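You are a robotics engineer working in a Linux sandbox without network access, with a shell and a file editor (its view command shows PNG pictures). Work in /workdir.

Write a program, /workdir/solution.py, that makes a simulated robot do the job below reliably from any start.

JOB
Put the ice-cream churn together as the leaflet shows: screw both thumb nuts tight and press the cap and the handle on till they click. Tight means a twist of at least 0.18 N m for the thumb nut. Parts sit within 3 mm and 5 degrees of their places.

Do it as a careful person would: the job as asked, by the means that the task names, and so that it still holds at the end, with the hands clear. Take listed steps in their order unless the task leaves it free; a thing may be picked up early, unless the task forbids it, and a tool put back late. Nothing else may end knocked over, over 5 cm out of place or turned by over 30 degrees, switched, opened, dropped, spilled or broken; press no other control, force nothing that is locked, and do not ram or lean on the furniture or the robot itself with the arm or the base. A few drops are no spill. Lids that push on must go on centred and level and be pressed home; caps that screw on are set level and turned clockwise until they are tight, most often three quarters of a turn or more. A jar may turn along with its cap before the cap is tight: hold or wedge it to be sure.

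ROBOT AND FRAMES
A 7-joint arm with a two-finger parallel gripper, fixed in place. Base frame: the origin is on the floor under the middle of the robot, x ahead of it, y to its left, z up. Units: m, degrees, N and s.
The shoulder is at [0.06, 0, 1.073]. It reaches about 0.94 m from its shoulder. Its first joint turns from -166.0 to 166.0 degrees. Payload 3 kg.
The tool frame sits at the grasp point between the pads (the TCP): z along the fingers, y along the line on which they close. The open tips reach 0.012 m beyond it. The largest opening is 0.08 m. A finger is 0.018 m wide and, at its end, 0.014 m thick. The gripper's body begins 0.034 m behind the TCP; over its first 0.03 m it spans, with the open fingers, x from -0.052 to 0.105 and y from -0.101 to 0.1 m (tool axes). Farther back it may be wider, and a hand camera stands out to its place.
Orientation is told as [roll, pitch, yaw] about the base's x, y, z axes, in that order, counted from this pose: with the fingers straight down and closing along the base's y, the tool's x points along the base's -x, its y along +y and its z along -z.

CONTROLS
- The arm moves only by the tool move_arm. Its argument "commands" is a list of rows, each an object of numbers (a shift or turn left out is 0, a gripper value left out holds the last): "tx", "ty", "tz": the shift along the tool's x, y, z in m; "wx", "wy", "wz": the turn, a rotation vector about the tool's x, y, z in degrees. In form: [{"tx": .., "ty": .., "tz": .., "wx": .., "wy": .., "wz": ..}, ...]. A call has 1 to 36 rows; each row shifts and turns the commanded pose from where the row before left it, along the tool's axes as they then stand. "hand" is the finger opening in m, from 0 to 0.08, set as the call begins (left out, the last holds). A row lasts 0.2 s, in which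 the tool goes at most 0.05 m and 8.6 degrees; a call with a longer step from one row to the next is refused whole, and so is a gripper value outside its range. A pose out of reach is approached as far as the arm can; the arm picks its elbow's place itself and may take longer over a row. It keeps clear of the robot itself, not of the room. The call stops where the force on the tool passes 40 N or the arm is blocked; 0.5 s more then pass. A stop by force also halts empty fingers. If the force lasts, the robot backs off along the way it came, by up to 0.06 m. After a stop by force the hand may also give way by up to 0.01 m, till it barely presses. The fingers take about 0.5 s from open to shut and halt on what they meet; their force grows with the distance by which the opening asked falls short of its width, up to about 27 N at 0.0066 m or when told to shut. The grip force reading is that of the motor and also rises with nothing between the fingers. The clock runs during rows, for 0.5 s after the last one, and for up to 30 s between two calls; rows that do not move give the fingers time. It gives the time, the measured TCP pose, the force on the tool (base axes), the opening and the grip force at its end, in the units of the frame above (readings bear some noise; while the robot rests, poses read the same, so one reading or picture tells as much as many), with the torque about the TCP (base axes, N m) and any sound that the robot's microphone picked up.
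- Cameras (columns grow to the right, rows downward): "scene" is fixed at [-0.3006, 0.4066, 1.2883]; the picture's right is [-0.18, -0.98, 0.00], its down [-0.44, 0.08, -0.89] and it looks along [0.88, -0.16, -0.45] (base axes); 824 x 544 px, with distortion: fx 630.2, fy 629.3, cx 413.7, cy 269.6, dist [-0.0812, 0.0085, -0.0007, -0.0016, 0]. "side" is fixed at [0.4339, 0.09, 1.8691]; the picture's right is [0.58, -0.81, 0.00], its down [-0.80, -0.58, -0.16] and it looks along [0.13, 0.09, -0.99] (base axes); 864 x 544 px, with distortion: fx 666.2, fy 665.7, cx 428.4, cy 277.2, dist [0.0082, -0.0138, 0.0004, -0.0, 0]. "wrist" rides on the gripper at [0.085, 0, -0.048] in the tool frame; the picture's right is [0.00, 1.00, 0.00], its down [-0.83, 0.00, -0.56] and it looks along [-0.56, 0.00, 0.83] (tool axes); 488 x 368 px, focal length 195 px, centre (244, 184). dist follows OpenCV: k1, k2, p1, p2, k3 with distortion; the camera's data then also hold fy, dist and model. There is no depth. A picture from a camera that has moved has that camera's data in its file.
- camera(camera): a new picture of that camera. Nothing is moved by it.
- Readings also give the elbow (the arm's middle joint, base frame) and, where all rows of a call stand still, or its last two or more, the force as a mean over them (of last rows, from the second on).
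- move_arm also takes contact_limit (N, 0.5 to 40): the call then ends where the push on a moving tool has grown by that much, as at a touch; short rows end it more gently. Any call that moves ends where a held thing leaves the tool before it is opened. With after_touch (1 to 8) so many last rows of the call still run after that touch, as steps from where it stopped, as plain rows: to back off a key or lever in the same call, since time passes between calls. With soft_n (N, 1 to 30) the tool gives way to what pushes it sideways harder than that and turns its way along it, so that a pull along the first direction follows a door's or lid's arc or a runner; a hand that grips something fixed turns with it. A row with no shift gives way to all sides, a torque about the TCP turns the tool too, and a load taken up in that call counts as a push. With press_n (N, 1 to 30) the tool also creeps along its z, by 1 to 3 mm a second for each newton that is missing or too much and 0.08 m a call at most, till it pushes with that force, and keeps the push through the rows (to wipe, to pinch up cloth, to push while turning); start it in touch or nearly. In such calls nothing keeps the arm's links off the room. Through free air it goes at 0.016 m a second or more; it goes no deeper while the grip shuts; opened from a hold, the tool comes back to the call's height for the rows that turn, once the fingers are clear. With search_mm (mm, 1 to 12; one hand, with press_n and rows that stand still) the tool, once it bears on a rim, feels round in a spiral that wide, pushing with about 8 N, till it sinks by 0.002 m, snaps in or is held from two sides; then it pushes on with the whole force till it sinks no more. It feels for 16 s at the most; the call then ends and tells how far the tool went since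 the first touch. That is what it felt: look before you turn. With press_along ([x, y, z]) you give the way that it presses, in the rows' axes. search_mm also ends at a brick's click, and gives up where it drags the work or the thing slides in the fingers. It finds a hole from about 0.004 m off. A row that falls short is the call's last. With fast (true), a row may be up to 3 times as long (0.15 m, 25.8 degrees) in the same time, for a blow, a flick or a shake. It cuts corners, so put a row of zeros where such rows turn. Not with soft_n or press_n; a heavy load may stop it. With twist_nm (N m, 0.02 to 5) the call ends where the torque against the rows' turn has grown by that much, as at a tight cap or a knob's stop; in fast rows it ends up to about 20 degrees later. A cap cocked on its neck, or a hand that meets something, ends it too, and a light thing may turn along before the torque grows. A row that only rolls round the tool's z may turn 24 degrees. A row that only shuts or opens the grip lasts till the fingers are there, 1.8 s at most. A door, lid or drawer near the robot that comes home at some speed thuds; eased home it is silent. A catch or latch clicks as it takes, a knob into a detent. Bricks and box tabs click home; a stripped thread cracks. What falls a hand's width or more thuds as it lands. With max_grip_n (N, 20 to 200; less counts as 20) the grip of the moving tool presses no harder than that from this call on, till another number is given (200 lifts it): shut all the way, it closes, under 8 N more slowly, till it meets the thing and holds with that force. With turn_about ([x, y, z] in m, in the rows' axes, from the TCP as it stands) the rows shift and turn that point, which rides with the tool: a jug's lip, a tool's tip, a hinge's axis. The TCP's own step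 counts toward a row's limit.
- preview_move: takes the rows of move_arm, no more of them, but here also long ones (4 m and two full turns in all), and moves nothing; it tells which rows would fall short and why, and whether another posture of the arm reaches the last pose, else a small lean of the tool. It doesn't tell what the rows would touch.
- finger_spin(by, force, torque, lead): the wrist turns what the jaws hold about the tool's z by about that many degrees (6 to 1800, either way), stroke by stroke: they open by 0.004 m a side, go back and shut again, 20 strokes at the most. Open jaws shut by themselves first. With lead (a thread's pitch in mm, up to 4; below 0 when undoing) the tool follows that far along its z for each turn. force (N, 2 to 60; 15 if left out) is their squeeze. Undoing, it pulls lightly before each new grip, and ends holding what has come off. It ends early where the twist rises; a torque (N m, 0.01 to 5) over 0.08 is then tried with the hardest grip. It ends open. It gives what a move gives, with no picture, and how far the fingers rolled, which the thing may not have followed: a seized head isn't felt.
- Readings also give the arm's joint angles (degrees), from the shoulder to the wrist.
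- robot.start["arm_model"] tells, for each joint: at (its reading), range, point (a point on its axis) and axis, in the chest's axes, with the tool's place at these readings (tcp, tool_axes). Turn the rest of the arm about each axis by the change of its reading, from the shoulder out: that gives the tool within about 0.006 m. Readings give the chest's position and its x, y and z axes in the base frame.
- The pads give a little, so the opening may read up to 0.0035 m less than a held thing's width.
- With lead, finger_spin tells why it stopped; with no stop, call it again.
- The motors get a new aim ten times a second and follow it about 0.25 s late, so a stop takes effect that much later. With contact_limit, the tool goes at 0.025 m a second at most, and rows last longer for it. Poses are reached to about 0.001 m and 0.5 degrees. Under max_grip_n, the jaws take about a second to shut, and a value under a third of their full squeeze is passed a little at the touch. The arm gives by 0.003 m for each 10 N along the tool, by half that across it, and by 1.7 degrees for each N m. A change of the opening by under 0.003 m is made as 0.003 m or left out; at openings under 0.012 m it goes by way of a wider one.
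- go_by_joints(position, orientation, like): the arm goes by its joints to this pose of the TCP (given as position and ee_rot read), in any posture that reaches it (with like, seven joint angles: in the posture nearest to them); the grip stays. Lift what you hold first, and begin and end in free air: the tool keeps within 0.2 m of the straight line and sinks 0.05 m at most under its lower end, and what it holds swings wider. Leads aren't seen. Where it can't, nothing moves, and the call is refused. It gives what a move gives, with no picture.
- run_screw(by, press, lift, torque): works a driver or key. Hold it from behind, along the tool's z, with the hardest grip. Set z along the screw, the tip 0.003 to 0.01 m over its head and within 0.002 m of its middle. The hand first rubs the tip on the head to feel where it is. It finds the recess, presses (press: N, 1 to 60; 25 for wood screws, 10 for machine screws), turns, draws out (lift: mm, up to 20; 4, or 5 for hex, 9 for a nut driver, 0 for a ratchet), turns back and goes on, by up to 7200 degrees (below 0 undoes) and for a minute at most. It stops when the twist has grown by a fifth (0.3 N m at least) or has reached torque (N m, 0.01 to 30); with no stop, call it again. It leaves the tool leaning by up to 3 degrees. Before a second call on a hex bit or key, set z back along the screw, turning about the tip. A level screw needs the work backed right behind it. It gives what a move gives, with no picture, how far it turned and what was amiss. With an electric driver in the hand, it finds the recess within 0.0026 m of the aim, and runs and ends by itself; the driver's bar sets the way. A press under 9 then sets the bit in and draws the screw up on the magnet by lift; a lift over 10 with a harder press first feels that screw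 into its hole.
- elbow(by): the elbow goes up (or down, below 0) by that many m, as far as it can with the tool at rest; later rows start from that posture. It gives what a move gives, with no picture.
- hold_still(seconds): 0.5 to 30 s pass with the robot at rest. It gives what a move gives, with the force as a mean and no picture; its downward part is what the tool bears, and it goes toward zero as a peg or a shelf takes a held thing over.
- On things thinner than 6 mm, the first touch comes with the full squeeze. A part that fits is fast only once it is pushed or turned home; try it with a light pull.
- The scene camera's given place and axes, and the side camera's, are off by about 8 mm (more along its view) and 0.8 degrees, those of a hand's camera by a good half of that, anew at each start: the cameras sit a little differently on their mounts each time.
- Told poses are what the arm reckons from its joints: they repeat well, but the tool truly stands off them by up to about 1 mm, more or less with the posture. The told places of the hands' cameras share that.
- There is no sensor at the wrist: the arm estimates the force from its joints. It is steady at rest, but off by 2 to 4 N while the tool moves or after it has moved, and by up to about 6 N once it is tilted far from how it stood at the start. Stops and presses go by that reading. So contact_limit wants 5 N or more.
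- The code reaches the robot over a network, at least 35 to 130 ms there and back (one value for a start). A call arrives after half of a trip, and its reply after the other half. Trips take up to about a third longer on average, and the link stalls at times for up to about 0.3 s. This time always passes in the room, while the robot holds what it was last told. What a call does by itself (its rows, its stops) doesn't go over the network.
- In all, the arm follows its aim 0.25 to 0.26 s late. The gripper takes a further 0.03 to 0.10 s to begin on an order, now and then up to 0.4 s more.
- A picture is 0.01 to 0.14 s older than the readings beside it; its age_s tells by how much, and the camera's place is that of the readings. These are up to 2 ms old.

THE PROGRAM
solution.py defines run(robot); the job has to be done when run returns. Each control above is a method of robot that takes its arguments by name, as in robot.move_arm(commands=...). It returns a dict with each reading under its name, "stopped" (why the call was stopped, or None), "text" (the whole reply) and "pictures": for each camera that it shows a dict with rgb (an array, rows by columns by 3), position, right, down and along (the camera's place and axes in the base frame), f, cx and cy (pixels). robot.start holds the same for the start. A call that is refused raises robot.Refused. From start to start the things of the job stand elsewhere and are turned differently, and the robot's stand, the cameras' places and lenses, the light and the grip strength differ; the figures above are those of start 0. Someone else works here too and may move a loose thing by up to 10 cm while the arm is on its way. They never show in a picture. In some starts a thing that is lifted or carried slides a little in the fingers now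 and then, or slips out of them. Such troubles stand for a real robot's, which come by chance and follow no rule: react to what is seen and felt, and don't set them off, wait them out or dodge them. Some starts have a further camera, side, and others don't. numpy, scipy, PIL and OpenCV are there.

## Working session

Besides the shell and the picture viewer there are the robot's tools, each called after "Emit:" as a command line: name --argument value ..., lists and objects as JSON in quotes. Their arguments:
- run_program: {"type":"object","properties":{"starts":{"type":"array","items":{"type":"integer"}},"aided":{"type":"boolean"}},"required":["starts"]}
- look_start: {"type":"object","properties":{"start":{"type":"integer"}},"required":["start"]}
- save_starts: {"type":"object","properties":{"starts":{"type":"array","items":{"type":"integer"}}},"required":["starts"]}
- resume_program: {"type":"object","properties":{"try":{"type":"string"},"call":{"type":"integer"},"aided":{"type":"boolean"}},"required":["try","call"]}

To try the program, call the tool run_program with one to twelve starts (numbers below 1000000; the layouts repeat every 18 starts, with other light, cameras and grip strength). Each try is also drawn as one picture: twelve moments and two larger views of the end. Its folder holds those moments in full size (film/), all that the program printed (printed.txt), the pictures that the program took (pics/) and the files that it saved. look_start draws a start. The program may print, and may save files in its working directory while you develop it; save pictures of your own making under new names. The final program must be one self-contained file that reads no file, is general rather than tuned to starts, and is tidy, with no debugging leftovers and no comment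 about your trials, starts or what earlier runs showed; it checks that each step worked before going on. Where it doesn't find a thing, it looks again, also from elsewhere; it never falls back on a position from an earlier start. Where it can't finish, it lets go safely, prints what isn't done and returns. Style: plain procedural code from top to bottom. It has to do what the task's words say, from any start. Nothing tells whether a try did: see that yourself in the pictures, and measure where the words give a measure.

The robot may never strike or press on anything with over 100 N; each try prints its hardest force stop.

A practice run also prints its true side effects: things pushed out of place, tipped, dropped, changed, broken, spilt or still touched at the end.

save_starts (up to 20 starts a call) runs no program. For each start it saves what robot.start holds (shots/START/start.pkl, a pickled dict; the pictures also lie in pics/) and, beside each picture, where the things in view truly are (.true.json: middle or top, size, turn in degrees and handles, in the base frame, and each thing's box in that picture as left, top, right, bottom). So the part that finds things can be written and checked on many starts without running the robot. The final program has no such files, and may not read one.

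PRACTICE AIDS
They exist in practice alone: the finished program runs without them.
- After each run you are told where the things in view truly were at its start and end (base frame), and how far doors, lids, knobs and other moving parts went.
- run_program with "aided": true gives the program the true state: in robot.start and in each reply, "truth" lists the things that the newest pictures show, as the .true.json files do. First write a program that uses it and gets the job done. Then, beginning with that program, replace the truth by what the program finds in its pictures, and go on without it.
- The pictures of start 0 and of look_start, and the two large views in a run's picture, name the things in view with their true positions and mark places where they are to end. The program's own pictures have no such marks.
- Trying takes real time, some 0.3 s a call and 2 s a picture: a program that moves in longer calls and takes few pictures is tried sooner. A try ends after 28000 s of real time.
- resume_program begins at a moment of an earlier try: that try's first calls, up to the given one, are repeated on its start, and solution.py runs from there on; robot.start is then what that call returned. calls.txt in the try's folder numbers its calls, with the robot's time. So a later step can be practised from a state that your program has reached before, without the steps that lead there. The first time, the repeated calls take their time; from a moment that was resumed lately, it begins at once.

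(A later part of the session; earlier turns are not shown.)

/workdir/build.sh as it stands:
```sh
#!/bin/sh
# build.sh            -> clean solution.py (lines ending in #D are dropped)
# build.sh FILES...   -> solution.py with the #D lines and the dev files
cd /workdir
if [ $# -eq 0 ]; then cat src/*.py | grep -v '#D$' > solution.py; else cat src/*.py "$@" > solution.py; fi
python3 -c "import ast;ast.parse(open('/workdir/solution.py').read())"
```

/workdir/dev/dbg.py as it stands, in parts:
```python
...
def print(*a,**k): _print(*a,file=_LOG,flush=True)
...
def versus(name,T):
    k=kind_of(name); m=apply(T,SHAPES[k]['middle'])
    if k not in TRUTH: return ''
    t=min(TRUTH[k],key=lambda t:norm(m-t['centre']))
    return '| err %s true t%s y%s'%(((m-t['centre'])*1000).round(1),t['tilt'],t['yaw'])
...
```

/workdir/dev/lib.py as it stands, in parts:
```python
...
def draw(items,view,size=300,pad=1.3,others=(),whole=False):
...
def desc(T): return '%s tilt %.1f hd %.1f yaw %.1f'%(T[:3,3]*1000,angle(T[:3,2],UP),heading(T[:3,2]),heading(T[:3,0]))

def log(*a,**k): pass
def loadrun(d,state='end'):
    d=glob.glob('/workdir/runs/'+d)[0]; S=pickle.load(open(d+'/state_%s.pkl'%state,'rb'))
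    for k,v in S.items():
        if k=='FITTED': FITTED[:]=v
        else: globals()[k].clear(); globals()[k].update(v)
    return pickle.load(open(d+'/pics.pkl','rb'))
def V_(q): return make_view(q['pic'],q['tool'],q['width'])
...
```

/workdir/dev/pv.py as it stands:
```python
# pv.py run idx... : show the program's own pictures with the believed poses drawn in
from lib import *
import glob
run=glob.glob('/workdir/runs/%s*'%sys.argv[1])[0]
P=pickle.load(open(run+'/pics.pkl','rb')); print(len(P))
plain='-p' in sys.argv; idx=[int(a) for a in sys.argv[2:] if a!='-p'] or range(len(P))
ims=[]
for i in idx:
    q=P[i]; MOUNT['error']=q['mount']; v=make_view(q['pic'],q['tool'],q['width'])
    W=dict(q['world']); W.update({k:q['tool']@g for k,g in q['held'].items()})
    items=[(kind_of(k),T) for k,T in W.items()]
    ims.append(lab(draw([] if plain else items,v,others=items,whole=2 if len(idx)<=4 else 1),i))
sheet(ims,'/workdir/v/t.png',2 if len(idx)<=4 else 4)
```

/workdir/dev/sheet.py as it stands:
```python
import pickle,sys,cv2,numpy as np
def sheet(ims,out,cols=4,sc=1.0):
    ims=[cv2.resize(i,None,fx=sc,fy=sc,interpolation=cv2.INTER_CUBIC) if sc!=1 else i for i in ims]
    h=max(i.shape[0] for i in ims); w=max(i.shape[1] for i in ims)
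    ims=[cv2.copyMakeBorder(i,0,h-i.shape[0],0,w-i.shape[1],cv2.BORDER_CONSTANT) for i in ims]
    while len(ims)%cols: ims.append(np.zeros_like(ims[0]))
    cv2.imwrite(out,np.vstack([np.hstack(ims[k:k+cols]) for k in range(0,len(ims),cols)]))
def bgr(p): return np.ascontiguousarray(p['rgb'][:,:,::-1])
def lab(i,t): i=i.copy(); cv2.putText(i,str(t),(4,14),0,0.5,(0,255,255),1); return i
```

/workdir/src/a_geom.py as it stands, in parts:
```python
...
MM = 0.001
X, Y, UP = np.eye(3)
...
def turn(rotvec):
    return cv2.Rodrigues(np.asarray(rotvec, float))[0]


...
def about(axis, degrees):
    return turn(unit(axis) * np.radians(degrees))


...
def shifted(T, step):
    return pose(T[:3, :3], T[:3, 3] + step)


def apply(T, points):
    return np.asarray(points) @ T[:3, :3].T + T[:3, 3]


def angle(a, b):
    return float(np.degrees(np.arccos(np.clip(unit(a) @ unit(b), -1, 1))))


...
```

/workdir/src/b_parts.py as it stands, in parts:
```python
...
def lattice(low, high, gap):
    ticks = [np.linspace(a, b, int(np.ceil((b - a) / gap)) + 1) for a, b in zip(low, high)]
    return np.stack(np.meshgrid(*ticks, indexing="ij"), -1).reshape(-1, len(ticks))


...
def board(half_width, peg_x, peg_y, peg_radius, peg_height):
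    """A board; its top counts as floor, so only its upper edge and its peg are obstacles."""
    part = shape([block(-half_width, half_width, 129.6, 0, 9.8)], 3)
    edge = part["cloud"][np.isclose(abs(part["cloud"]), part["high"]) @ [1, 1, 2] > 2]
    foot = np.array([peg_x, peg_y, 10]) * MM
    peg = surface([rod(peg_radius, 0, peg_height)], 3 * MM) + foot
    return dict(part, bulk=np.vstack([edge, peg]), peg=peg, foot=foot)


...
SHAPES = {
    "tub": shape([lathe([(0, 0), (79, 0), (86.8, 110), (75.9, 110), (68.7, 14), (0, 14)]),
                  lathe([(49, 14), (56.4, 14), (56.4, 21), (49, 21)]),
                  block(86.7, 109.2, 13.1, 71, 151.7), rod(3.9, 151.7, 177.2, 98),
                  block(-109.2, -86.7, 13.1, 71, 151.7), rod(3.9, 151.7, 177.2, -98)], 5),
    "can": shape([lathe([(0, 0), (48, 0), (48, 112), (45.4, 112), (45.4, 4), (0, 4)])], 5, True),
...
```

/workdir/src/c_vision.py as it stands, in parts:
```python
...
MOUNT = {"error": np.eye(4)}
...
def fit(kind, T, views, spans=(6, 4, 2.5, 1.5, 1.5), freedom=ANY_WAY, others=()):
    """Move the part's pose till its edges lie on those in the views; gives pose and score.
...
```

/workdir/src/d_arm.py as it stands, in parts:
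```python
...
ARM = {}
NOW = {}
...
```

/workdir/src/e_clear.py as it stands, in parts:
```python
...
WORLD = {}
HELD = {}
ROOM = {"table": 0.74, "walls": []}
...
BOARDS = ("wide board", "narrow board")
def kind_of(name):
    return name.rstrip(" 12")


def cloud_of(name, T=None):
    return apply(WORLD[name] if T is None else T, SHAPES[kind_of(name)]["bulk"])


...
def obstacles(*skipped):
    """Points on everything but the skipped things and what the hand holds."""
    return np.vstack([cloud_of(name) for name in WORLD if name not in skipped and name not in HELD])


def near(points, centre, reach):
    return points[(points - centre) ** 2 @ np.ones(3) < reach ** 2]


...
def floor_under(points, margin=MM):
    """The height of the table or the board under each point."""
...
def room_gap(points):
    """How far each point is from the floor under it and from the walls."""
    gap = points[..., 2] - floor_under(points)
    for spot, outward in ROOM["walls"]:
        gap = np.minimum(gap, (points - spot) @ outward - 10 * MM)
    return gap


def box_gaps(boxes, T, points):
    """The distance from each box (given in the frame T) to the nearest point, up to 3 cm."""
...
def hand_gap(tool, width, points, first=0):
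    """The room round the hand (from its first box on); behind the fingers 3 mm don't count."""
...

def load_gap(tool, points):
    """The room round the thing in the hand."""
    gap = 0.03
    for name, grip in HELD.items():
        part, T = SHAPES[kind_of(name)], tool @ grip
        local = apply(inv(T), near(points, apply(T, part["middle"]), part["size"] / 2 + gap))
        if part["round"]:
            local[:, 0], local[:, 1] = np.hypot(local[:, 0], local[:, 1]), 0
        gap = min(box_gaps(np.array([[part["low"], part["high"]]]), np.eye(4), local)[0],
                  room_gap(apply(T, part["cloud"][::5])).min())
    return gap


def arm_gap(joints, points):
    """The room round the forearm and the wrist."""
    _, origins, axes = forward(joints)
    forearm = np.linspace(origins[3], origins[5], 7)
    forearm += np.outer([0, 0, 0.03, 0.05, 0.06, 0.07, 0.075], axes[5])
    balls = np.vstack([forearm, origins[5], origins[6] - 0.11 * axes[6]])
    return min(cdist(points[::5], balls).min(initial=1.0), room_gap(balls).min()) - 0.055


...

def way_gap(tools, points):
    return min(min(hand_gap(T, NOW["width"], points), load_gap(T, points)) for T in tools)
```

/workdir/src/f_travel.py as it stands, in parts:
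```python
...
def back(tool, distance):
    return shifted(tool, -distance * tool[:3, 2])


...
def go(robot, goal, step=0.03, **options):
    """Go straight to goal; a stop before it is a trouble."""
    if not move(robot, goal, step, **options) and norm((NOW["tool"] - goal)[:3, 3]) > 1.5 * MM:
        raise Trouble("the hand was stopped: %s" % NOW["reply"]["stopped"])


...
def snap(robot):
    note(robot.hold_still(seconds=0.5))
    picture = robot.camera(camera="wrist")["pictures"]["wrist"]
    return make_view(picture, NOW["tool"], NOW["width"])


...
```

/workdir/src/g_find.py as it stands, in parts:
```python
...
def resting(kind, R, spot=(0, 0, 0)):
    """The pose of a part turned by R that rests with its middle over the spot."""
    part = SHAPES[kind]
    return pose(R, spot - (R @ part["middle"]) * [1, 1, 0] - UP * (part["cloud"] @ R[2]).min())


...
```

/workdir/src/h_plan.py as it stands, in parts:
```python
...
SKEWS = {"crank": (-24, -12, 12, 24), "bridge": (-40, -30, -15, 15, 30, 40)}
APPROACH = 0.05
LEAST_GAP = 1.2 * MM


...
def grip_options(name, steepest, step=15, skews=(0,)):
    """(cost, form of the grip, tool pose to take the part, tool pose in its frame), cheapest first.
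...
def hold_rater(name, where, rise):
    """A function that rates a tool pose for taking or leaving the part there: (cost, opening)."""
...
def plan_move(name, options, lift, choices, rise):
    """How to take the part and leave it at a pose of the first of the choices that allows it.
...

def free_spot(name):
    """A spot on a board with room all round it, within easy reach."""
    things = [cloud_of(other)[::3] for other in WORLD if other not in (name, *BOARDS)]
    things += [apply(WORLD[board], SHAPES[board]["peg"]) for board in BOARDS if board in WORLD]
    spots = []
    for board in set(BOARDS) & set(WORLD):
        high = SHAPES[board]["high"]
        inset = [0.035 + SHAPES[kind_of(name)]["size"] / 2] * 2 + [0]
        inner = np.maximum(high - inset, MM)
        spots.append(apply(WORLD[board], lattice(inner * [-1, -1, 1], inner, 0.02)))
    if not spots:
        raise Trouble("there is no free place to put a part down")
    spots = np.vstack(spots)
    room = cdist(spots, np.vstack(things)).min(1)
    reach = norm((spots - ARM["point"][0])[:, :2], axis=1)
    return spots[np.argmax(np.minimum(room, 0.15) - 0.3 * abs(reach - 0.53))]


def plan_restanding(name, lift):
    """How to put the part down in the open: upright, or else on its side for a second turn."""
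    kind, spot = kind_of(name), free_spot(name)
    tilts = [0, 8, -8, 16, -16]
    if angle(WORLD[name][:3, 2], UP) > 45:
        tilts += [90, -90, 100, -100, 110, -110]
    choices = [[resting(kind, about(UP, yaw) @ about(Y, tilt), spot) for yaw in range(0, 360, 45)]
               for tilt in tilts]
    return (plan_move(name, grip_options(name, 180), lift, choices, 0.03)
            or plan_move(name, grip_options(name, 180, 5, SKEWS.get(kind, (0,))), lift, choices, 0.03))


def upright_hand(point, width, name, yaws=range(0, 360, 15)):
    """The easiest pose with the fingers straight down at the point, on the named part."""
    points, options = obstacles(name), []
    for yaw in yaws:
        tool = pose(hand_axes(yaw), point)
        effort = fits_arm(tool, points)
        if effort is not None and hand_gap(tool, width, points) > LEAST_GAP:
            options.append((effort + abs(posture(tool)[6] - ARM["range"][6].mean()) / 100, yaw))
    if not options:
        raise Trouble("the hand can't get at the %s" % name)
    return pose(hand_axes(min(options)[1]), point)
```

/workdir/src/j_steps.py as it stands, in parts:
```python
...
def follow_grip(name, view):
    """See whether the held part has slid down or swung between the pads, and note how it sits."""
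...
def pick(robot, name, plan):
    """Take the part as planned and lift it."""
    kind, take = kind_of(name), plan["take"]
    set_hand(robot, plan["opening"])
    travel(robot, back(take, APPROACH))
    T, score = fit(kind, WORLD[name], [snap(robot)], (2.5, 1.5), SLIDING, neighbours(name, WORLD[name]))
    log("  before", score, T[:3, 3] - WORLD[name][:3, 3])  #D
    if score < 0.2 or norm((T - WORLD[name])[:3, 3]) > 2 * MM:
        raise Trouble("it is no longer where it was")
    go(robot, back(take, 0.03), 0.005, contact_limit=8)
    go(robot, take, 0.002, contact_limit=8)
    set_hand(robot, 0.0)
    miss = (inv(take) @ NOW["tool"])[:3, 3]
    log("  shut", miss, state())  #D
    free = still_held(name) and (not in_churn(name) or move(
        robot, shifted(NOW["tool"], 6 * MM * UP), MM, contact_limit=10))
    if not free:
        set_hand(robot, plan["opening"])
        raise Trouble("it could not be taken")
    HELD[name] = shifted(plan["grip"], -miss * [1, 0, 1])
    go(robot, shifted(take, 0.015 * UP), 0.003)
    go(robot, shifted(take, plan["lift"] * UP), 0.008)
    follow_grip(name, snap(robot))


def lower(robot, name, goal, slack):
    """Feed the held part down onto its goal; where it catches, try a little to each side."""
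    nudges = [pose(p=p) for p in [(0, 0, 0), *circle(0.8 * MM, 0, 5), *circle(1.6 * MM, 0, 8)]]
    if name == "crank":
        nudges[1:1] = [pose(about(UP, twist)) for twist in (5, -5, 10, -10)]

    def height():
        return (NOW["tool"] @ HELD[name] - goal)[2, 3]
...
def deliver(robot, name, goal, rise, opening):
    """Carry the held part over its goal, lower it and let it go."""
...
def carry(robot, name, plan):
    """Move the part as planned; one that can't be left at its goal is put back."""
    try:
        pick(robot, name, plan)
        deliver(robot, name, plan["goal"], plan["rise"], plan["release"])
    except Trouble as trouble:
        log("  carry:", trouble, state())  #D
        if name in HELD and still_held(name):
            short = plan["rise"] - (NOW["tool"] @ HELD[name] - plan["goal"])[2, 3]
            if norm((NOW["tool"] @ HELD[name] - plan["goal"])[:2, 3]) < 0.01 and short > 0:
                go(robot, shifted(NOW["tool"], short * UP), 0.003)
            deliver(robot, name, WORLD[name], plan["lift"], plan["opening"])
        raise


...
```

Emit:
resume_program --try "023_start33" --call 169 --aided true

```text
start 33: the program ran to its end; ended at 333 s after 34 calls; force stops 0; side effects: churn bridge is still touched; picture: runs/029_start33/film.png
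truly, at the start (base frame, m): churn tub middle [0.545, 0.43, 0.829], turned -41.0 degrees; churn can middle [0.281, 0.543, 0.806], turned 52.0 degrees; churn dasher middle [0.301, 0.673, 0.843], turned -38.0 degrees; can lid middle [0.161, 0.623, 0.762], turned 164.0 degrees; churn bridge middle [0.868, 0.326, 0.746], turned 125.0 degrees; white bush middle [0.778, 0.177, 0.76], turned -45.0 degrees; red crank middle [0.595, 0.159, 0.765], turned -171.0 degrees; thumb nut middle [0.752, 0.239, 0.758], turned -57.0 degrees; thumb nut middle [0.627, 0.052, 0.748], turned 55.0 degrees; shaft cap middle [0.742, 0.083, 0.758], turned 108.0 degrees; crank handle middle [0.79, 0.277, 0.762], turned -16.0 degrees
truly, at the end (base frame, m): churn tub middle [0.545, 0.43, 0.829], turned -41.0 degrees; churn can middle [0.281, 0.543, 0.806], turned 52.0 degrees; churn dasher middle [0.301, 0.673, 0.843], turned -38.0 degrees; can lid middle [0.161, 0.623, 0.762], turned 164.0 degrees; churn bridge middle [0.871, 0.312, 0.78], turned 161.0 degrees; white bush middle [0.775, 0.173, 0.76], turned -44.0 degrees; red crank middle [0.592, 0.154, 0.765], turned -171.0 degrees; thumb nut middle [0.749, 0.235, 0.758], turned -56.0 degrees; thumb nut middle [0.627, 0.052, 0.748], turned 55.0 degrees; shaft cap middle [0.741, 0.08, 0.758], turned 109.0 degrees; crank handle middle [0.786, 0.274, 0.762], turned -15.0 degrees; crank board middle [0.704, 0.2, 0.75], turned -44.0 degrees; leaflet middle [0.789, 0.648, 0.873], turned -41.0 degrees
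^^^^^^^^^^^^^^^^^^^^^^^^^^^^^^^^^^^^^^^^^^
  File "solution.py", line 1534, in deliver
    travel(robot, over @ inv(HELD[name]))
    ~~~~~~^^^^^^^^^^^^^^^^^^^^^^^^^^^^^^^
  File "solution.py", line 688, in travel
    raise Trouble("a pose is out of reach")
<run_path>.Trouble: a pose is out of reach
```

```bash
cd /workdir && cut -c1-260 runs/029_start33/log.txt | head -14; cd dev; python3 pv.py 029 4 5 6 7 -p
```

```text
[280 c2 p2] measured bridge 0.58 [868.1 324.7 739.6] t0.3 h36 y-55.1 | err [ 0.1 -1.3 -0.4] true t0 y125.0
[280 c44 p2] plan  18.95 [877.6 308.9 757.2] t135.2 h-15 y-14.9 0.08 [-25.1   0.   -0.2] [  23.1   86.3   -0.9   33.8  -51.3   33.1 -104.1] [860.2 313.5 739.7] t0.3 h36 y-15.1
[322 c44 p3] at  [  22.2   86.7    1.5   33.2  -53.8   33.8 -103.9] F[0.6, 0.6, -0.4] w80.1  
[325 c44 p4] shut  F[-0.4, 1.8, 6.9] w38.0  
      truth: bridge moved [0.868, 0.326, 0.746] -> [0.872, 0.313, 0.746]
[326 c44 p5] shut  F[0.3, 1.7, 6.8] w38.0   | err [-11.8   0.5  -0.3] true t0 y160.0
      truth: bridge moved [0.872, 0.313, 0.746] -> [0.87, 0.311, 0.75]
      truth: crank moved [0.594, 0.158, 0.765] -> [0.592, 0.154, 0.765]
[329 c44 p6] up  F[1.7, 2.4, -3.5] w38.0   | err [-10.7   1.4   5.3] true t2 y161.0
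      truth: bridge moved [0.87, 0.311, 0.75] -> [0.871, 0.312, 0.78]
[331 c44 p7] up  F[0.6, 1.9, -3.2] w37.7   | err [-10.6   1.4   6.1] true t4 y161.0
[333 c44 p8]   in hand 0.23 slid 5.7 swung -20.8  w37.7 believed | err [-10.6   1.4   6. ] true t4 y161.0
[333 c44 p8]   SLIPPED 
Traceback (most recent call last):
9
```

View /workdir/v/t.png

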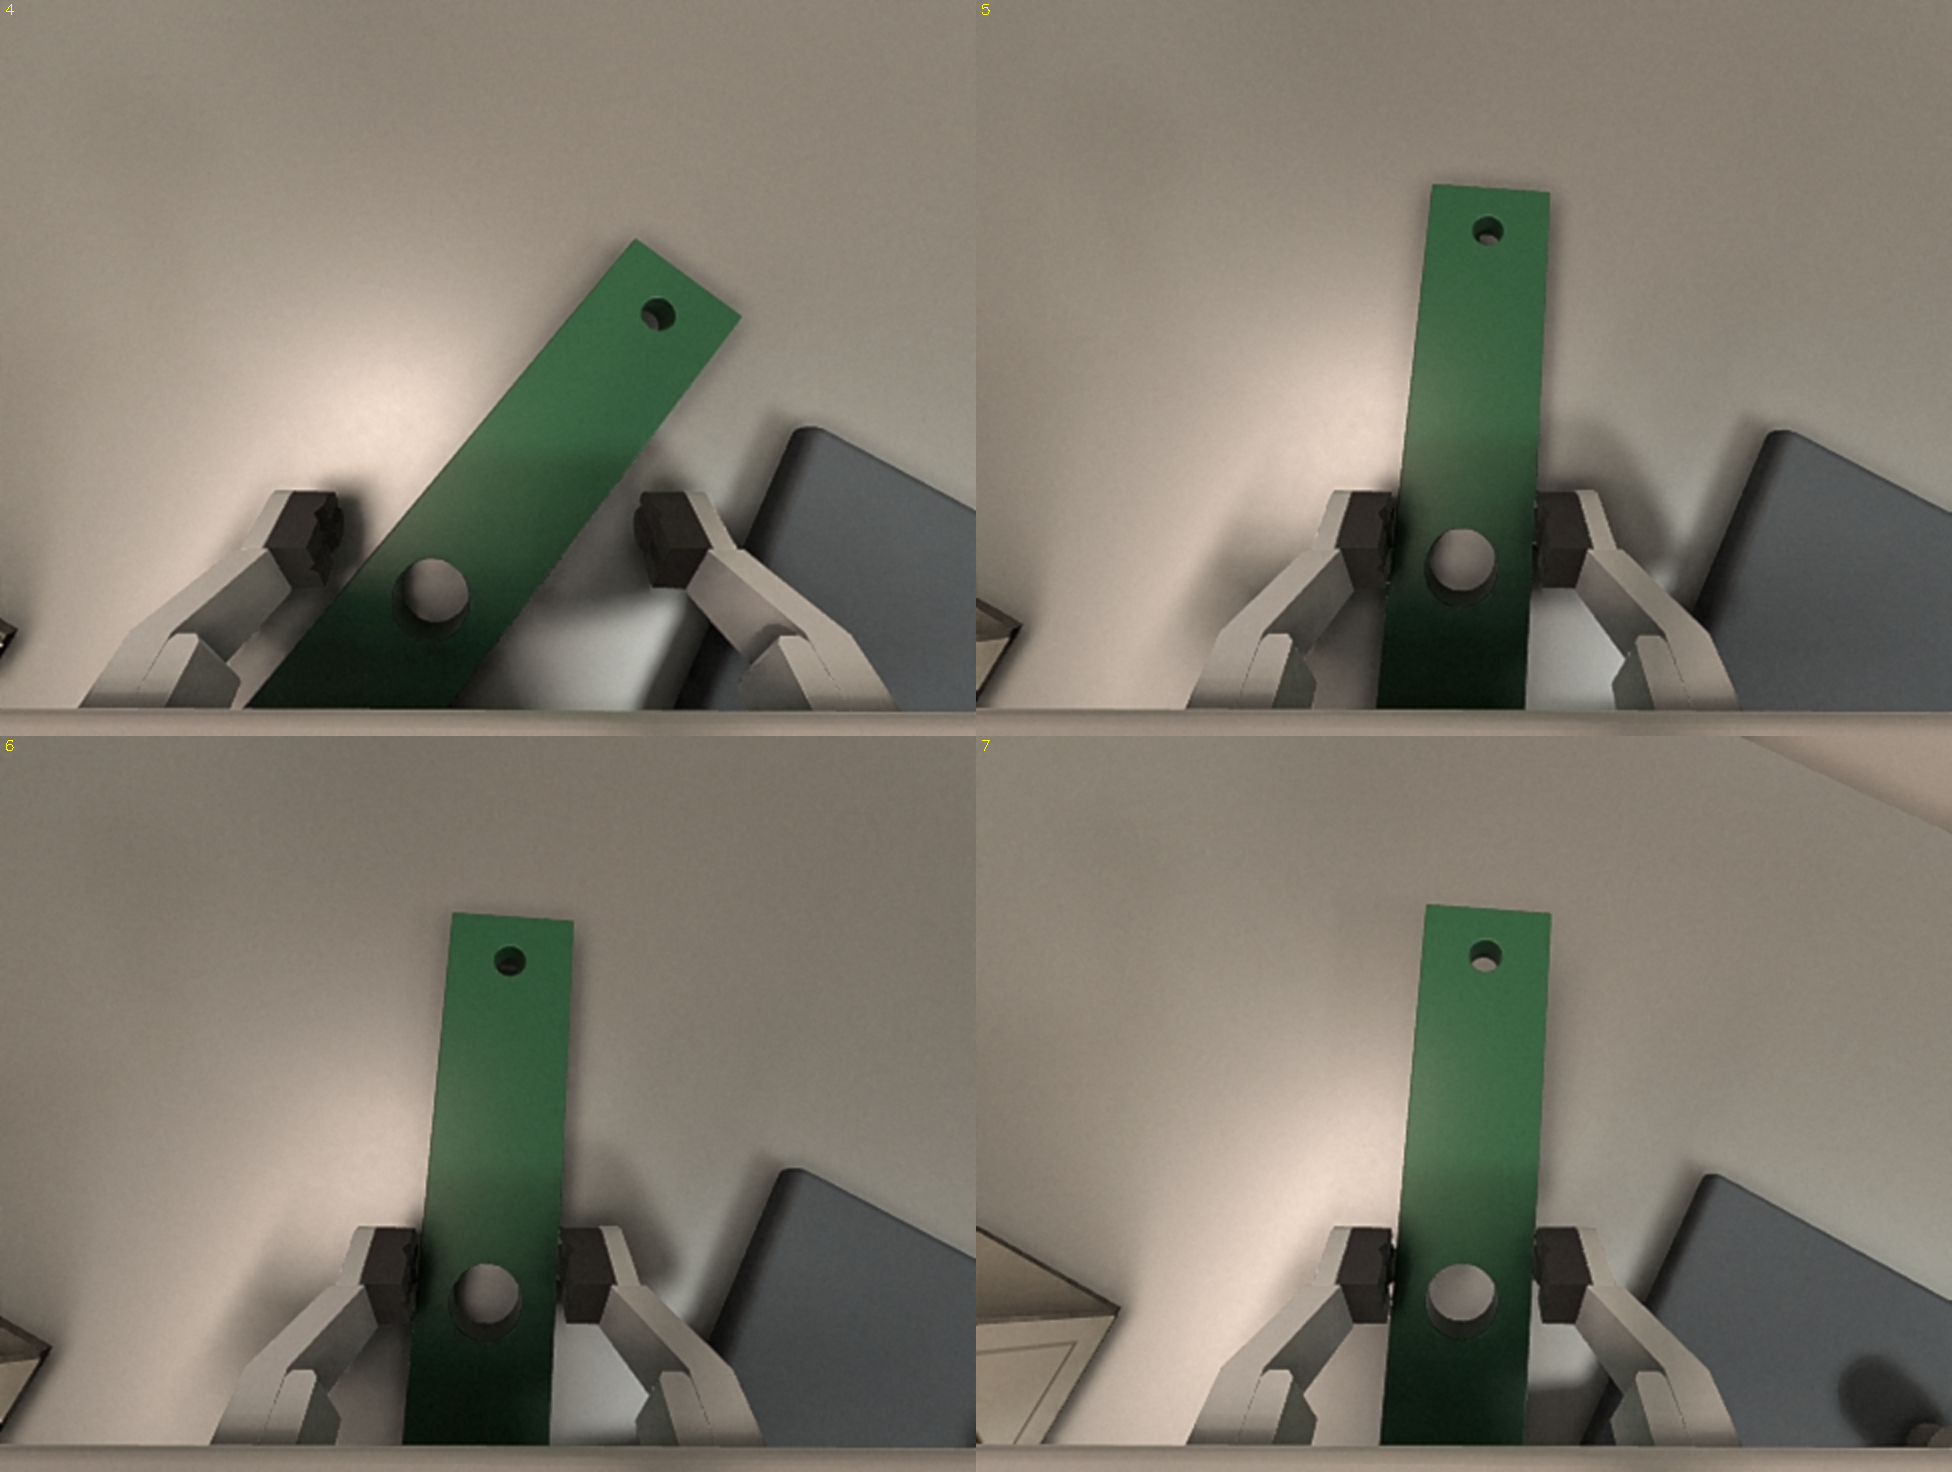

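```bash
cd /workdir && python3 - <<'E'
def sub(p,a,b,n=1):
    s=open(p).read(); assert s.count(a)>=1,(p,a); open(p,'w').write(s.replace(a,b) if n==0 else s.replace(a,b,n))
s=open('src/h_plan.py').read()
a=s.index('def plan_restanding'); b=s.index('def upright_hand')
s=s[:a]+'''def open_places(name):
    """Choices of poses in the open for the part: upright, or else on its side for a second turn."""
    kind, spot = kind_of(name), free_spot(name)
    tilts = [0, 8, -8, 16, -16]
    if angle(WORLD[name][:3, 2], UP) > 45:
        tilts += [90, -90, 100, -100, 110, -110]
    return [[resting(kind, about(UP, yaw) @ about(Y, tilt), spot) for yaw in range(0, 360, 45)]
            for tilt in tilts]


def plan_restanding(name, lift):
    """How to put the part down in the open, or None."""
    choices, skews = open_places(name), SKEWS.get(kind_of(name), (0,))
    return (plan_move(name, grip_options(name, 180), lift, choices, CLEAR)
            or plan_move(name, grip_options(name, 180, 5, skews), lift, choices, CLEAR))


def plan_setting_down(name):
    """(goal, rise, opening) for leaving the part in the open as it sits in the hand, or None."""
    for goals in open_places(name):
        rate = hold_rater(name, goals[0], CLEAR)
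        ratings = [rate(goal @ inv(HELD[name])) for goal in goals]
        best = np.argmin([cost for cost, _ in ratings])
        if ratings[best][1]:
            return goals[best], CLEAR, ratings[best][1]
    return None


'''+s[b:]
s=s.replace("APPROACH = 0.05\n","APPROACH = 0.05\nCLEAR = 0.03\n")
open('src/h_plan.py','w').write(s)
sub('src/j_steps.py','''    HELD[name] = shifted(plan["grip"], -miss * [1, 0, 1])
    go(robot, shifted(take, 0.015 * UP), 0.003)
    go(robot, shifted(take, plan["lift"] * UP), 0.008)
    follow_grip(name, snap(robot))
''','''    HELD[name] = shifted(plan["grip"], -miss * [1, 0, 1])
    turned = kind in SKEWS and angle((take @ HELD[name])[:3, 1], WORLD[name][:3, 1]) > 5
    WORLD[name] = take @ plan["grip"]
    go(robot, shifted(take, 0.015 * UP), 0.003)
    go(robot, shifted(take, plan["lift"] * UP), 0.008)
    view = snap(robot)
    if turned:
        guesses = [shifted(view["tool"] @ HELD[name], step * MM * WORLD[name][:3, 0]) for step in (-12, -6, 0, 6, 12)]
        fits = [fit(kind, T, [view], (10, 6, 4, 2.5, 1.5)) for T in guesses]
        HELD[name] = inv(view["tool"]) @ max(fits, key=lambda f: f[1])[0]
        log("  refit", [round(f[1], 2) for f in fits], versus(name, view["tool"] @ HELD[name]))  #D
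    follow_grip(name, view)
''')
sub('src/j_steps.py','''            deliver(robot, name, WORLD[name], plan["lift"], plan["opening"])
''','''            returning = WORLD[name], plan["lift"], plan["opening"]
            deliver(robot, name, *(plan_setting_down(name) or returning))
''')
sub('src/j_steps.py','one that can\'t be left at its goal is put back."""','one that can\'t be left at its goal is set down in the open."""')
E
cd dev; cat > t_dbg.py <<'E'
from lib import *
P=loadrun('029_start33'); q=P[8]; v=V_(q); name='bridge'; WORLD.update(q['world']); HELD.update(q['held'])
T0=v['tool']@HELD[name]
for step in (-12,-6,0,6,12):
    T,s=fit(name,shifted(T0,step*MM*T0[:3,0]),[v],(10,6,4,2.5,1.5)); print(round(s,2),desc(T),apply(T,SHAPES[name]['middle'])*1000)
HELD[name]=inv(v['tool'])@T
t=time.time(); r=plan_setting_down(name); print(r and (desc(r[0]),r[1:]),time.time()-t)
E
python3 t_dbg.py
```

```text
0.49 [850.84 315.91 774.22] tilt 11.8 hd 93.0 yaw -18.5 [850.78 317.13 780.09]
0.52 [859.24 316.25 774.8 ] tilt 9.5 hd -135.4 yaw -18.5 [858.53 315.55 780.72]
0.5 [858.18 313.47 774.92] tilt 11.7 hd 92.9 yaw -18.5 [858.11 314.68 780.8 ]
0.65 [870.52 311.12 774.28] tilt 4.0 hd 167.6 yaw -18.5 [870.1  311.21 780.27]
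0.65 [870.52 311.12 774.28] tilt 4.0 hd 167.7 yaw -18.5 [870.1  311.21 780.26]
('[704.89 203.73 749.33] tilt 0.0 hd 0.0 yaw 0.0', (0.03, 0.0536)) 0.0624082088470459
```

```bash
cd /workdir && python3 - <<'E'
s=open('src/e_clear.py').read()
a=s.index('def load_gap'); b=s.index('def arm_gap')
s=s[:a]+'''def part_gap(name, T, points):
    """The room round the named part at T."""
    part = SHAPES[kind_of(name)]
    local = apply(inv(T), near(points, apply(T, part["middle"]), part["size"] / 2 + 0.03))
    if part["round"]:
        local[:, 0], local[:, 1] = np.hypot(local[:, 0], local[:, 1]), 0
    return min(box_gaps(np.array([[part["low"], part["high"]]]), np.eye(4), local)[0],
               room_gap(apply(T, part["cloud"][::5])).min())


'''+s[b:]
a=s.index('def way_gap')
s=s[:a]+'''def way_gap(tools, points):
    """The least room round the hand and its load at the tool poses."""
    return min([hand_gap(T, NOW["width"], points) for T in tools]
               + [part_gap(name, T @ grip, points) for T in tools for name, grip in HELD.items()])
'''
open('src/e_clear.py','w').write(s)
s=open('src/h_plan.py').read()
a=s.index('def free_spot'); b=s.index('def plan_restanding')
s=s[:a]+'''def free_spot(name):
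    """A spot with room all round it, off the boards' edges and within easy reach."""
    inner = SHAPES["bench"]["high"] - (0.06 + SHAPES[kind_of(name)]["size"] / 2) * (X + Y)
    spots = apply(ROOM["bench"], lattice(-inner, inner, 0.02))
    spots[:, 2] = floor_under(spots)
    room = cdist(spots, obstacles(name, *BOARDS)[::5]).min(1)
    edge = cdist(spots, np.vstack([cloud_of(board)[::3] for board in BOARDS])).min(1)
    reach = norm((spots - ARM["point"][0])[:, :2], axis=1)
    worth = np.minimum(room, 0.17) + 1.5 * np.minimum(edge, 0.06) - 0.3 * abs(reach - 0.53)
    return spots[worth.argmax()]


def open_places(name):
    """Choices of poses in the open for the part: upright, or else on its side for a second turn."""
    kind, spot, points = kind_of(name), free_spot(name), obstacles(name)
    tilts = [0, 8, -8, 16, -16]
    if angle(WORLD[name][:3, 2], UP) > 45:
        tilts += [90, -90, 100, -100, 110, -110]
    choices = [[resting(kind, about(UP, yaw) @ about(Y, tilt), spot) for yaw in range(0, 360, 45)]
               for tilt in tilts]
    choices = [[T for T in goals if part_gap(name, shifted(T, 4 * MM * UP), points) > 3 * MM]
               for goals in choices]
    return [goals for goals in choices if goals]


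'''+s[b:]
open('src/h_plan.py','w').write(s)
s=open('src/b_parts.py').read()
s=s.replace('''    return dict(part, bulk=np.vstack([edge, peg]), peg=peg, foot=foot)''','''    return dict(part, bulk=np.vstack([edge, peg]), foot=foot)''')
open('src/b_parts.py','w').write(s)
E
grep -n "load_gap\|\"peg\"" src/*; cd dev; sed -i 's/angle(plan\[.goal.\]\[:3,2\],UP)); WORLD/angle(plan["goal"][:3,2],UP))+str((plan["goal"][:3,3]*1000).round()); WORLD/' t_plan.py; (timeout 560 python3 t_plan.py 33 26 > /tmp/a.txt 2>&1 &) ; timeout 560 python3 t_plan.py 18 19 30 23 29; cat /tmp/a.txt
```

```text
18: can[t0] 0.0(0>0) 0s | dash[t0] 0.1(0>0) 0s | lid[t0] 5.8(40>40) 13s | brid[t0] 2.7(-0>0) 0s | nut [t0] 1.5(-0>0) 1s | nut [t0] 0.4(0>0) 1s | bush[t0] 1.3(0>0) 2s | cran[t36] R4.5(12>0 t0)[184. 523. 741.] 1.0(0>0) 1s | cap[t0] 4.0(-10>-10) 5s | hand[t86] 7.0(26>-60) 1s | 
19: can[t0] 0.2(-0>0) 1s | dash[t0] 0.1(0>0) 0s | lid[t0] 6.3(40>40) 14s | brid[t1] 3.1(5>5) 2s | nut [t1] 0.8(1>0) 1s | nut [t47] R7.2(-23>20 t90)[312. 462. 763.] 5.5(45>-45) 4s | bush[t0] 1.3(-0>0) 2s | cran[t0] 0.3(-0>0) 0s | cap[t1] 1.1(-1>0) 1s | hand[t86] R8.9(-1>69 t16)[324. 460. 752.] 0.3(16>0) 4s | 
30: can[t11] 3.8(14>25) 12s | dash[t0] 0.1(0>0) 0s | lid[t7] 7.0(33>40) 9s | brid[t0] 2.7(-0>0) 1s | nut [t1] 3.6(-19>-20) 7s | nut [t91] R7.2(-26>49 t16)[ 44. 532. 742.] 1.3(-16>0) 5s | bush[t0] 1.4(0>0) 3s | cran[t1] R4.8(-11>0 t0)[ 22. 531. 740.] 0.5(0>0) 1s | cap[t1] 2.6(1>0) 1s | hand[t86] 12.0(19>-75) 2s | 
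23: can[t0] 0.1(0>0) 0s | dash[t0] 0.1(0>0) 0s | lid[t10] 6.2(30>40) 8s | brid[t1] 2.8(-1>0) 1s | nut [t0] 0.4(0>0) 1s | nut [t16] 0.6(16>0) 0s | bush[t0] 1.4(0>0) 3s | cran[t1] 0.7(-1>0) 0s | cap[t0] 1.2(-0>0) 1s | hand[t103] R7.5(-2>-15 t90)[305. 481. 763.] 6.0(35>-55) 5s | 
29: can[t0] 0.0(0>0) 0s | dash[t0] 0.1(0>0) 0s | lid[t1] 6.7(40>40) 19s | brid[t0] 2.7(0>0) 1s | nut [t15] 2.0(-10>5) 1s | nut [t2] 0.2(2>0) 0s | bush[t0] 1.4(-0>0) 2s | cran[t1] 2.6(5>5) 0s | cap[t1] 0.4(1>0) 0s | hand[t87] 4.7(42>-45) 1s | 
33: can[t0] 0.1(-0>0) 0s | dash[t0] 0.1(0>0) 0s | lid[t9] 6.7(31>40) 9s | brid[t0] R18.9(45>37 t8)[318. 574. 765.] 1.5(-8>0) 44s | nut [t1] 0.4(1>0) 1s | nut [t0] 0.3(0>0) 0s | bush[t0] 1.4(0>0) 2s | cran[t1] 0.5(-1>0) 0s | cap[t1] 0.4(1>0) 0s | hand[t86] 9.0(11>-75) 1s | 
26: can[t0] 0.0(0>0) 0s | dash[t0] 0.1(0>0) 0s | lid[t0] 6.0(40>40) 17s | brid[t4] 4.4(9>5) 1s | nut [t1] 0.3(1>0) 1s | nut [t90] R7.6(0>0 t90)[284. 483. 763.] 7.0(45>-45) 5s | bush[t3] 1.4(-3>0) 2s | cran[t2] 0.7(-5>-5) 0s | cap[t177] R15.7(52>-25 t100)[314. 475. 761.] 14.3(30>-70) 6s | hand[t86] 9.8(36>-50) 1s | 
```

```bash
cd /workdir && python3 - <<'E'
s=open('src/h_plan.py').read()
s=s.replace('''    worth = np.minimum(room, 0.17) + 1.5 * np.minimum(edge, 0.06) - 0.3 * abs(reach - 0.53)
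    return spots[worth.argmax()]''','''    worth = np.minimum(room, 0.17) + 1.5 * np.minimum(edge, 0.06) - 0.3 * abs(reach - 0.53)
    return spots[np.argmax(worth - 0.1 * norm(spots - ROOM["middle"], axis=1))]''')
open('src/h_plan.py','w').write(s)
E
./build.sh dev/dbg.py; python3 -m pyflakes solution.py 2>/dev/null | head
```

```text
(no output)
```

Emit:
run_program --starts '[54,62,57,69]' --aided true

```text
start 54: the program ran to its end; ended at 1593 s after 751 calls; force stops 0; side effects: none; picture: runs/030_start54/film.png
truly, at the start (base frame, m): churn tub middle [0.593, 0.269, 0.829], turned -52.0 degrees; churn can middle [0.465, 0.113, 0.796], turned 50.0 degrees; churn dasher middle [0.359, 0.503, 0.843], turned -47.0 degrees; can lid middle [0.272, 0.351, 0.764], turned 12.0 degrees; churn bridge middle [0.82, 0.071, 0.756], turned 141.0 degrees; white bush middle [0.804, -0.008, 0.76], turned -49.0 degrees; red crank middle [0.749, -0.145, 0.758], turned 33.0 degrees; thumb nut middle [0.687, 0.058, 0.758], turned -90.0 degrees; thumb nut middle [0.673, 0.121, 0.758], turned -165.0 degrees; shaft cap middle [0.88, 0.109, 0.748], turned -40.0 degrees; crank handle middle [0.668, 0.005, 0.762], turned -34.0 degrees
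truly, at the end (base frame, m): churn tub middle [0.593, 0.268, 0.829], turned -52.0 degrees; churn can middle [0.592, 0.269, 0.81], turned 15.0 degrees; churn dasher middle [0.593, 0.268, 0.851], turned -51.0 degrees; can lid middle [0.593, 0.268, 0.872], turned -24.0 degrees; churn bridge middle [0.594, 0.267, 0.898], turned 128.0 degrees; white bush middle [0.593, 0.267, 0.904], turned 22.0 degrees; red crank middle [0.612, 0.244, 0.929], turned -51.0 degrees; thumb nut middle [0.533, 0.345, 0.912], turned -65.0 degrees; thumb nut middle [0.654, 0.191, 0.912], turned -178.0 degrees; shaft cap middle [0.594, 0.267, 0.944], turned -20.0 degrees; crank handle middle [0.633, 0.218, 0.944], turned -62.0 degrees; crank board middle [0.735, 0.025, 0.75], turned -49.0 degrees; leaflet middle [0.812, 0.478, 0.873], turned -43.0 degrees

start 62: the program ran to its end; ended at 1560 s after 733 calls; force stops 0; side effects: none; picture: runs/030_start62/film.png
truly, at the start (base frame, m): churn tub middle [0.545, 0.344, 0.829], turned -48.0 degrees; churn can middle [0.466, 0.573, 0.796], turned 132.0 degrees; churn dasher middle [0.313, 0.545, 0.843], turned -47.0 degrees; can lid middle [0.314, 0.262, 0.754], turned 141.0 degrees; churn bridge middle [0.821, 0.187, 0.753], turned 51.0 degrees; white bush middle [0.731, 0.074, 0.76], turned -44.0 degrees; red crank middle [0.765, 0.313, 0.755], turned -47.0 degrees; thumb nut middle [0.516, 0.155, 0.754], turned 43.0 degrees; thumb nut middle [0.629, -0.046, 0.758], turned 111.0 degrees; shaft cap middle [0.575, -0.038, 0.748], turned -119.0 degrees; crank handle middle [0.445, 0.126, 0.752], turned -32.0 degrees
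truly, at the end (base frame, m): churn tub middle [0.544, 0.344, 0.829], turned -49.0 degrees; churn can middle [0.544, 0.345, 0.81], turned 40.0 degrees; churn dasher middle [0.544, 0.345, 0.851], turned -47.0 degrees; can lid middle [0.544, 0.345, 0.872], turned 173.0 degrees; churn bridge middle [0.544, 0.345, 0.898], turned -49.0 degrees; white bush middle [0.545, 0.345, 0.905], turned -7.0 degrees; red crank middle [0.565, 0.323, 0.929], turned -47.0 degrees; thumb nut middle [0.479, 0.417, 0.912], turned 34.0 degrees; thumb nut middle [0.609, 0.27, 0.912], turned 121.0 degrees; shaft cap middle [0.545, 0.345, 0.943], turned 46.0 degrees; crank handle middle [0.587, 0.299, 0.944], turned -30.0 degrees; crank board middle [0.66, 0.102, 0.75], turned -44.0 degrees; leaflet middle [0.759, 0.561, 0.873], turned -41.0 degrees; dasher board middle [0.288, 0.462, 0.752], turned -47.0 degrees

start 57: the program ran to its end; ended at 1697 s after 771 calls; force stops 0; side effects: none; picture: runs/030_start57/film.png
truly, at the start (base frame, m): churn tub middle [0.607, 0.279, 0.829], turned -50.0 degrees; churn can middle [0.506, 0.15, 0.796], turned -133.0 degrees; churn dasher middle [0.394, 0.556, 0.843], turned -39.0 degrees; can lid middle [0.525, 0.541, 0.762], turned -33.0 degrees; churn bridge middle [0.793, 0.206, 0.756], turned -122.0 degrees; white bush middle [0.849, 0.035, 0.76], turned -45.0 degrees; red crank middle [0.82, 0.101, 0.765], turned 4.0 degrees; thumb nut middle [0.929, 0.153, 0.748], turned -167.0 degrees; thumb nut middle [0.83, -0.066, 0.753], turned 51.0 degrees; shaft cap middle [0.773, -0.098, 0.758], turned 55.0 degrees; crank handle middle [0.874, 0.173, 0.757], turned 13.0 degrees; dasher board middle [0.382, 0.47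, 0.752], turned -39.0 degrees
truly, at the end (base frame, m): churn tub middle [0.605, 0.279, 0.829], turned -50.0 degrees; churn can middle [0.605, 0.28, 0.81], turned 162.0 degrees; churn dasher middle [0.605, 0.28, 0.851], turned -51.0 degrees; can lid middle [0.605, 0.28, 0.872], turned -155.0 degrees; churn bridge middle [0.605, 0.28, 0.898], turned -50.0 degrees; white bush middle [0.606, 0.279, 0.905], turned -13.0 degrees; red crank middle [0.624, 0.256, 0.929], turned -51.0 degrees; thumb nut middle [0.667, 0.204, 0.912], turned -67.0 degrees; thumb nut middle [0.543, 0.355, 0.912], turned 3.0 degrees; shaft cap middle [0.606, 0.279, 0.943], turned 74.0 degrees; crank handle middle [0.645, 0.23, 0.944], turned 20.0 degrees; crank board middle [0.778, 0.064, 0.75], turned -45.0 degrees; leaflet middle [0.849, 0.515, 0.873], turned -36.0 degrees

start 69: the program ran to its end; ended at 1810 s after 808 calls; force stops 0; side effects: none; picture: runs/030_start69/film.png
truly, at the start (base frame, m): churn tub middle [0.545, 0.43, 0.829], turned -41.0 degrees; churn can middle [0.281, 0.543, 0.806], turned 52.0 degrees; churn dasher middle [0.301, 0.673, 0.843], turned -38.0 degrees; can lid middle [0.161, 0.623, 0.762], turned 164.0 degrees; churn bridge middle [0.868, 0.326, 0.746], turned 125.0 degrees; white bush middle [0.778, 0.177, 0.76], turned -45.0 degrees; red crank middle [0.595, 0.159, 0.765], turned -171.0 degrees; thumb nut middle [0.752, 0.239, 0.758], turned -57.0 degrees; thumb nut middle [0.627, 0.051, 0.748], turned 55.0 degrees; shaft cap middle [0.742, 0.083, 0.758], turned 108.0 degrees; crank handle middle [0.79, 0.277, 0.762], turned -16.0 degrees
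truly, at the end (base frame, m): churn tub middle [0.545, 0.43, 0.829], turned -41.0 degrees; churn can middle [0.546, 0.43, 0.81], turned -34.0 degrees; churn dasher middle [0.373, 0.615, 0.843], turned 0.0 degrees; can lid middle [0.161, 0.623, 0.762], turned 164.0 degrees; churn bridge middle [0.868, 0.326, 0.746], turned 125.0 degrees; white bush middle [0.778, 0.177, 0.76], turned -45.0 degrees; red crank middle [0.595, 0.159, 0.765], turned -171.0 degrees; thumb nut middle [0.752, 0.239, 0.758], turned -57.0 degrees; thumb nut middle [0.627, 0.051, 0.748], turned 55.0 degrees; shaft cap middle [0.742, 0.083, 0.758], turned 108.0 degrees; crank handle middle [0.79, 0.277, 0.762], turned -16.0 degrees; dasher board middle [0.29, 0.586, 0.752], turned -38.0 degrees
```

```bash
cd /workdir; python3 dev/ev.py 030; grep -n -A22 "saved can" runs/030_start69/log.txt | cut -c1-220
```

```text
54 : bush moved [0.804, -0.008, 0.76] -> [0.861, 0.026, 0.76] | 1042/p79 bush 1 it is no longer where it was  w43.5 | 1180/p97 restand | 1196/p98 crank 4 it could not be taken  w39.7 | The churn is put together.
57 : 495/p54 restand | 556/p59 handle slip s0.49 -0.6mm 11.3° err [0.1 0. 1. ] true t67 | The churn is put together.
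62 : 355/p40 lid 6 slip s0.32 1.6mm 0.0° err [ 0.2 -0.1 -0.1] true t1 | 763/p68 restand | 1489/p132 handle 1 nudges   1 [ 0.2 -0.   0.1] F[1 | The churn is put together.
69 : 312/p37 dasher 0 slip s0.23 1.5mm 0.0° err [ 1.5 1.2 13.7] true t0 | 378/p49 dasher 0 nudges   13 [ 0.8 -0.9 13.6] F[ | 379/p50 dasher 0 it did not go home  w7.4 | 393/p51 dasher 0 slip s0.20 3.9mm 0.0° err [ 0.4 -1.4 17. ] true t1 | 440/p60 dasher 0 nudges   8 [ 0.1  2.7 14.8] F[- | 441/p61 dasher 0 slip s0.21 2.4mm 0.0° err [ 1.6 1.1 13.1] true t1 | 466/p65 dasher 0 nudges   13 [ 1.1 -0.9 12.2] F[ | dasher: it did not go home | dasher: the dasher was not found | Stopped: the dasher could not be fitted. Not done: dasher, lid, bridge, nut 1, nut 2, bush, crank, cap, handle
29:saved can t= 238.0
30-[260 c176 p33] measured dasher 0.32 [301.8 675.  749.7] t0.3 h-120 y-37.4 | err [ 0.6  1.6 -0.8] true t0 y-38.0
31-[260 c176 p33]   off seat  dasher [-245.   244.    -7.3] 0.28 3.27
32-[260 c176 p33] plan  dasher 0.10 [301.4 674.2 922.2] t179.7 h60 y-127.4 -> [546.5 430.6 929.5] t180.0 h0 y-130.6 [ -0.   -0.  172.5] goal tilt 0
33-[270 c176 p34]   before  0.38 [0.2 0.1 0. ]
34-[276 c176 p34]   shut  [ 0.1 -0.4  0.4] F[-0.1, 2.7, 1.3] w7.8  
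35-[280 c176 p35]   in hand 0.24 slid -0.1 swung 0.0  w7.7 believed | err [0.7 1.4 7.4] true t0 y-37.0
36-[287 c177 p36]   in hand 0.18 slid 0.7 swung 0.0  w7.4 believed | err [-0.3  2.1 14.3] true t1 y-41.0
37-[287 c177 p36]   hover tub  0.42 [1.2 0.4 0. ] | err [ 0.8  1.3 -1.4] true t0 y-41.0
38-[311 c177 p36]   lowered  0 [ 1.1  1.1 15.2] F[-0.3, 1.4, 1.6] w7.4 stopped in row 36: the force on the tool changed by as much as was ask 
39-[312 c177 p37]   in hand 0.23 slid 1.5 swung 0.0  w7.4 believed | err [ 1.5  1.2 13.7] true t0 y-41.0
40-[312 c177 p37]   SLIPPED 
41-[316 c177 p37]   lowered  1 [ 0.6 -0.9 13.7] F[0.1, 1.5, 0.1] w7.4 stopped in row 8: the force on the tool changed by as much as was aske 
42-[317 c177 p38]   in hand 0.20 slid -0.4 swung 0.0  w7.4 believed | err [ 0.4  0.2 12.2] true t0 y-41.0
43-[321 c177 p38]   lowered  2 [ 1.1  0.6 13.6] F[0.1, 1.8, 0.0] w7.4 stopped in row 7: the force on the tool changed by as much as was aske 
44-[322 c178 p39]   in hand 0.20 slid -0.2 swung 0.0  w7.4 believed | err [ 1.4  1.4 12.1] true t0 y-41.0
45-[326 c178 p39]   lowered  3 [-0.3  2.3 13.7] F[-0.6, 2.5, -0.1] w7.4 stopped in row 8: the force on the tool changed by as much as was aske 
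46-[327 c178 p40]   in hand 0.22 slid 0.1 swung 0.0  w7.4 believed | err [ 0.5  1.2 12.2] true t0 y-41.0
47-[332 c178 p40]   lowered  4 [ 0.1  0.  13.7] F[0.3, 1.5, -0.7] w7.4 stopped in row 9: the force on the tool changed by as much as was aske 
48-[333 c178 p41]   in hand 0.24 slid -0.3 swung 0.0  w7.4 believed | err [ 0.8  0.8 12.2] true t1 y-41.0
49-[337 c178 p41]   lowered  5 [ 0.4 -0.9 14. ] F[0.1, 1.2, 0.2] w7.4 stopped in row 7: the force on the tool changed by as much as was aske 
50-[338 c178 p42]   in hand 0.20 slid -0.2 swung 0.0  w7.4 believed | err [ 0.6  0.8 12.5] true t0 y-41.0
51-[342 c178 p42]   lowered  6 [ 1.8 -0.1 13.7] F[0.1, 1.9, -0.6] w7.4 stopped in row 8: the force on the tool changed by as much as was aske 
```

```bash
cd /workdir/dev && cat > t_dbg.py <<'E'
from lib import *
ims=[]
for run,idx in (('030_start69',(35,36,37)),('030_start54',None)):
    P=loadrun(run)
    idx=idx or [i for i,q in enumerate(P) if 'dasher' in q['held']][:1]
    for i in idx:
        q=P[i]; MOUNT['error']=q['mount']; v=V_(q); T=q['tool']@q['held']['dasher']
        im=draw([('dasher',T)],v,whole=3)[3*150:3*330,3*150:3*340]
        ims.append(lab(im,i))
sheet(ims,'/workdir/v/t.png',2)
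E
python3 t_dbg.py
```

```text
(no output)
```

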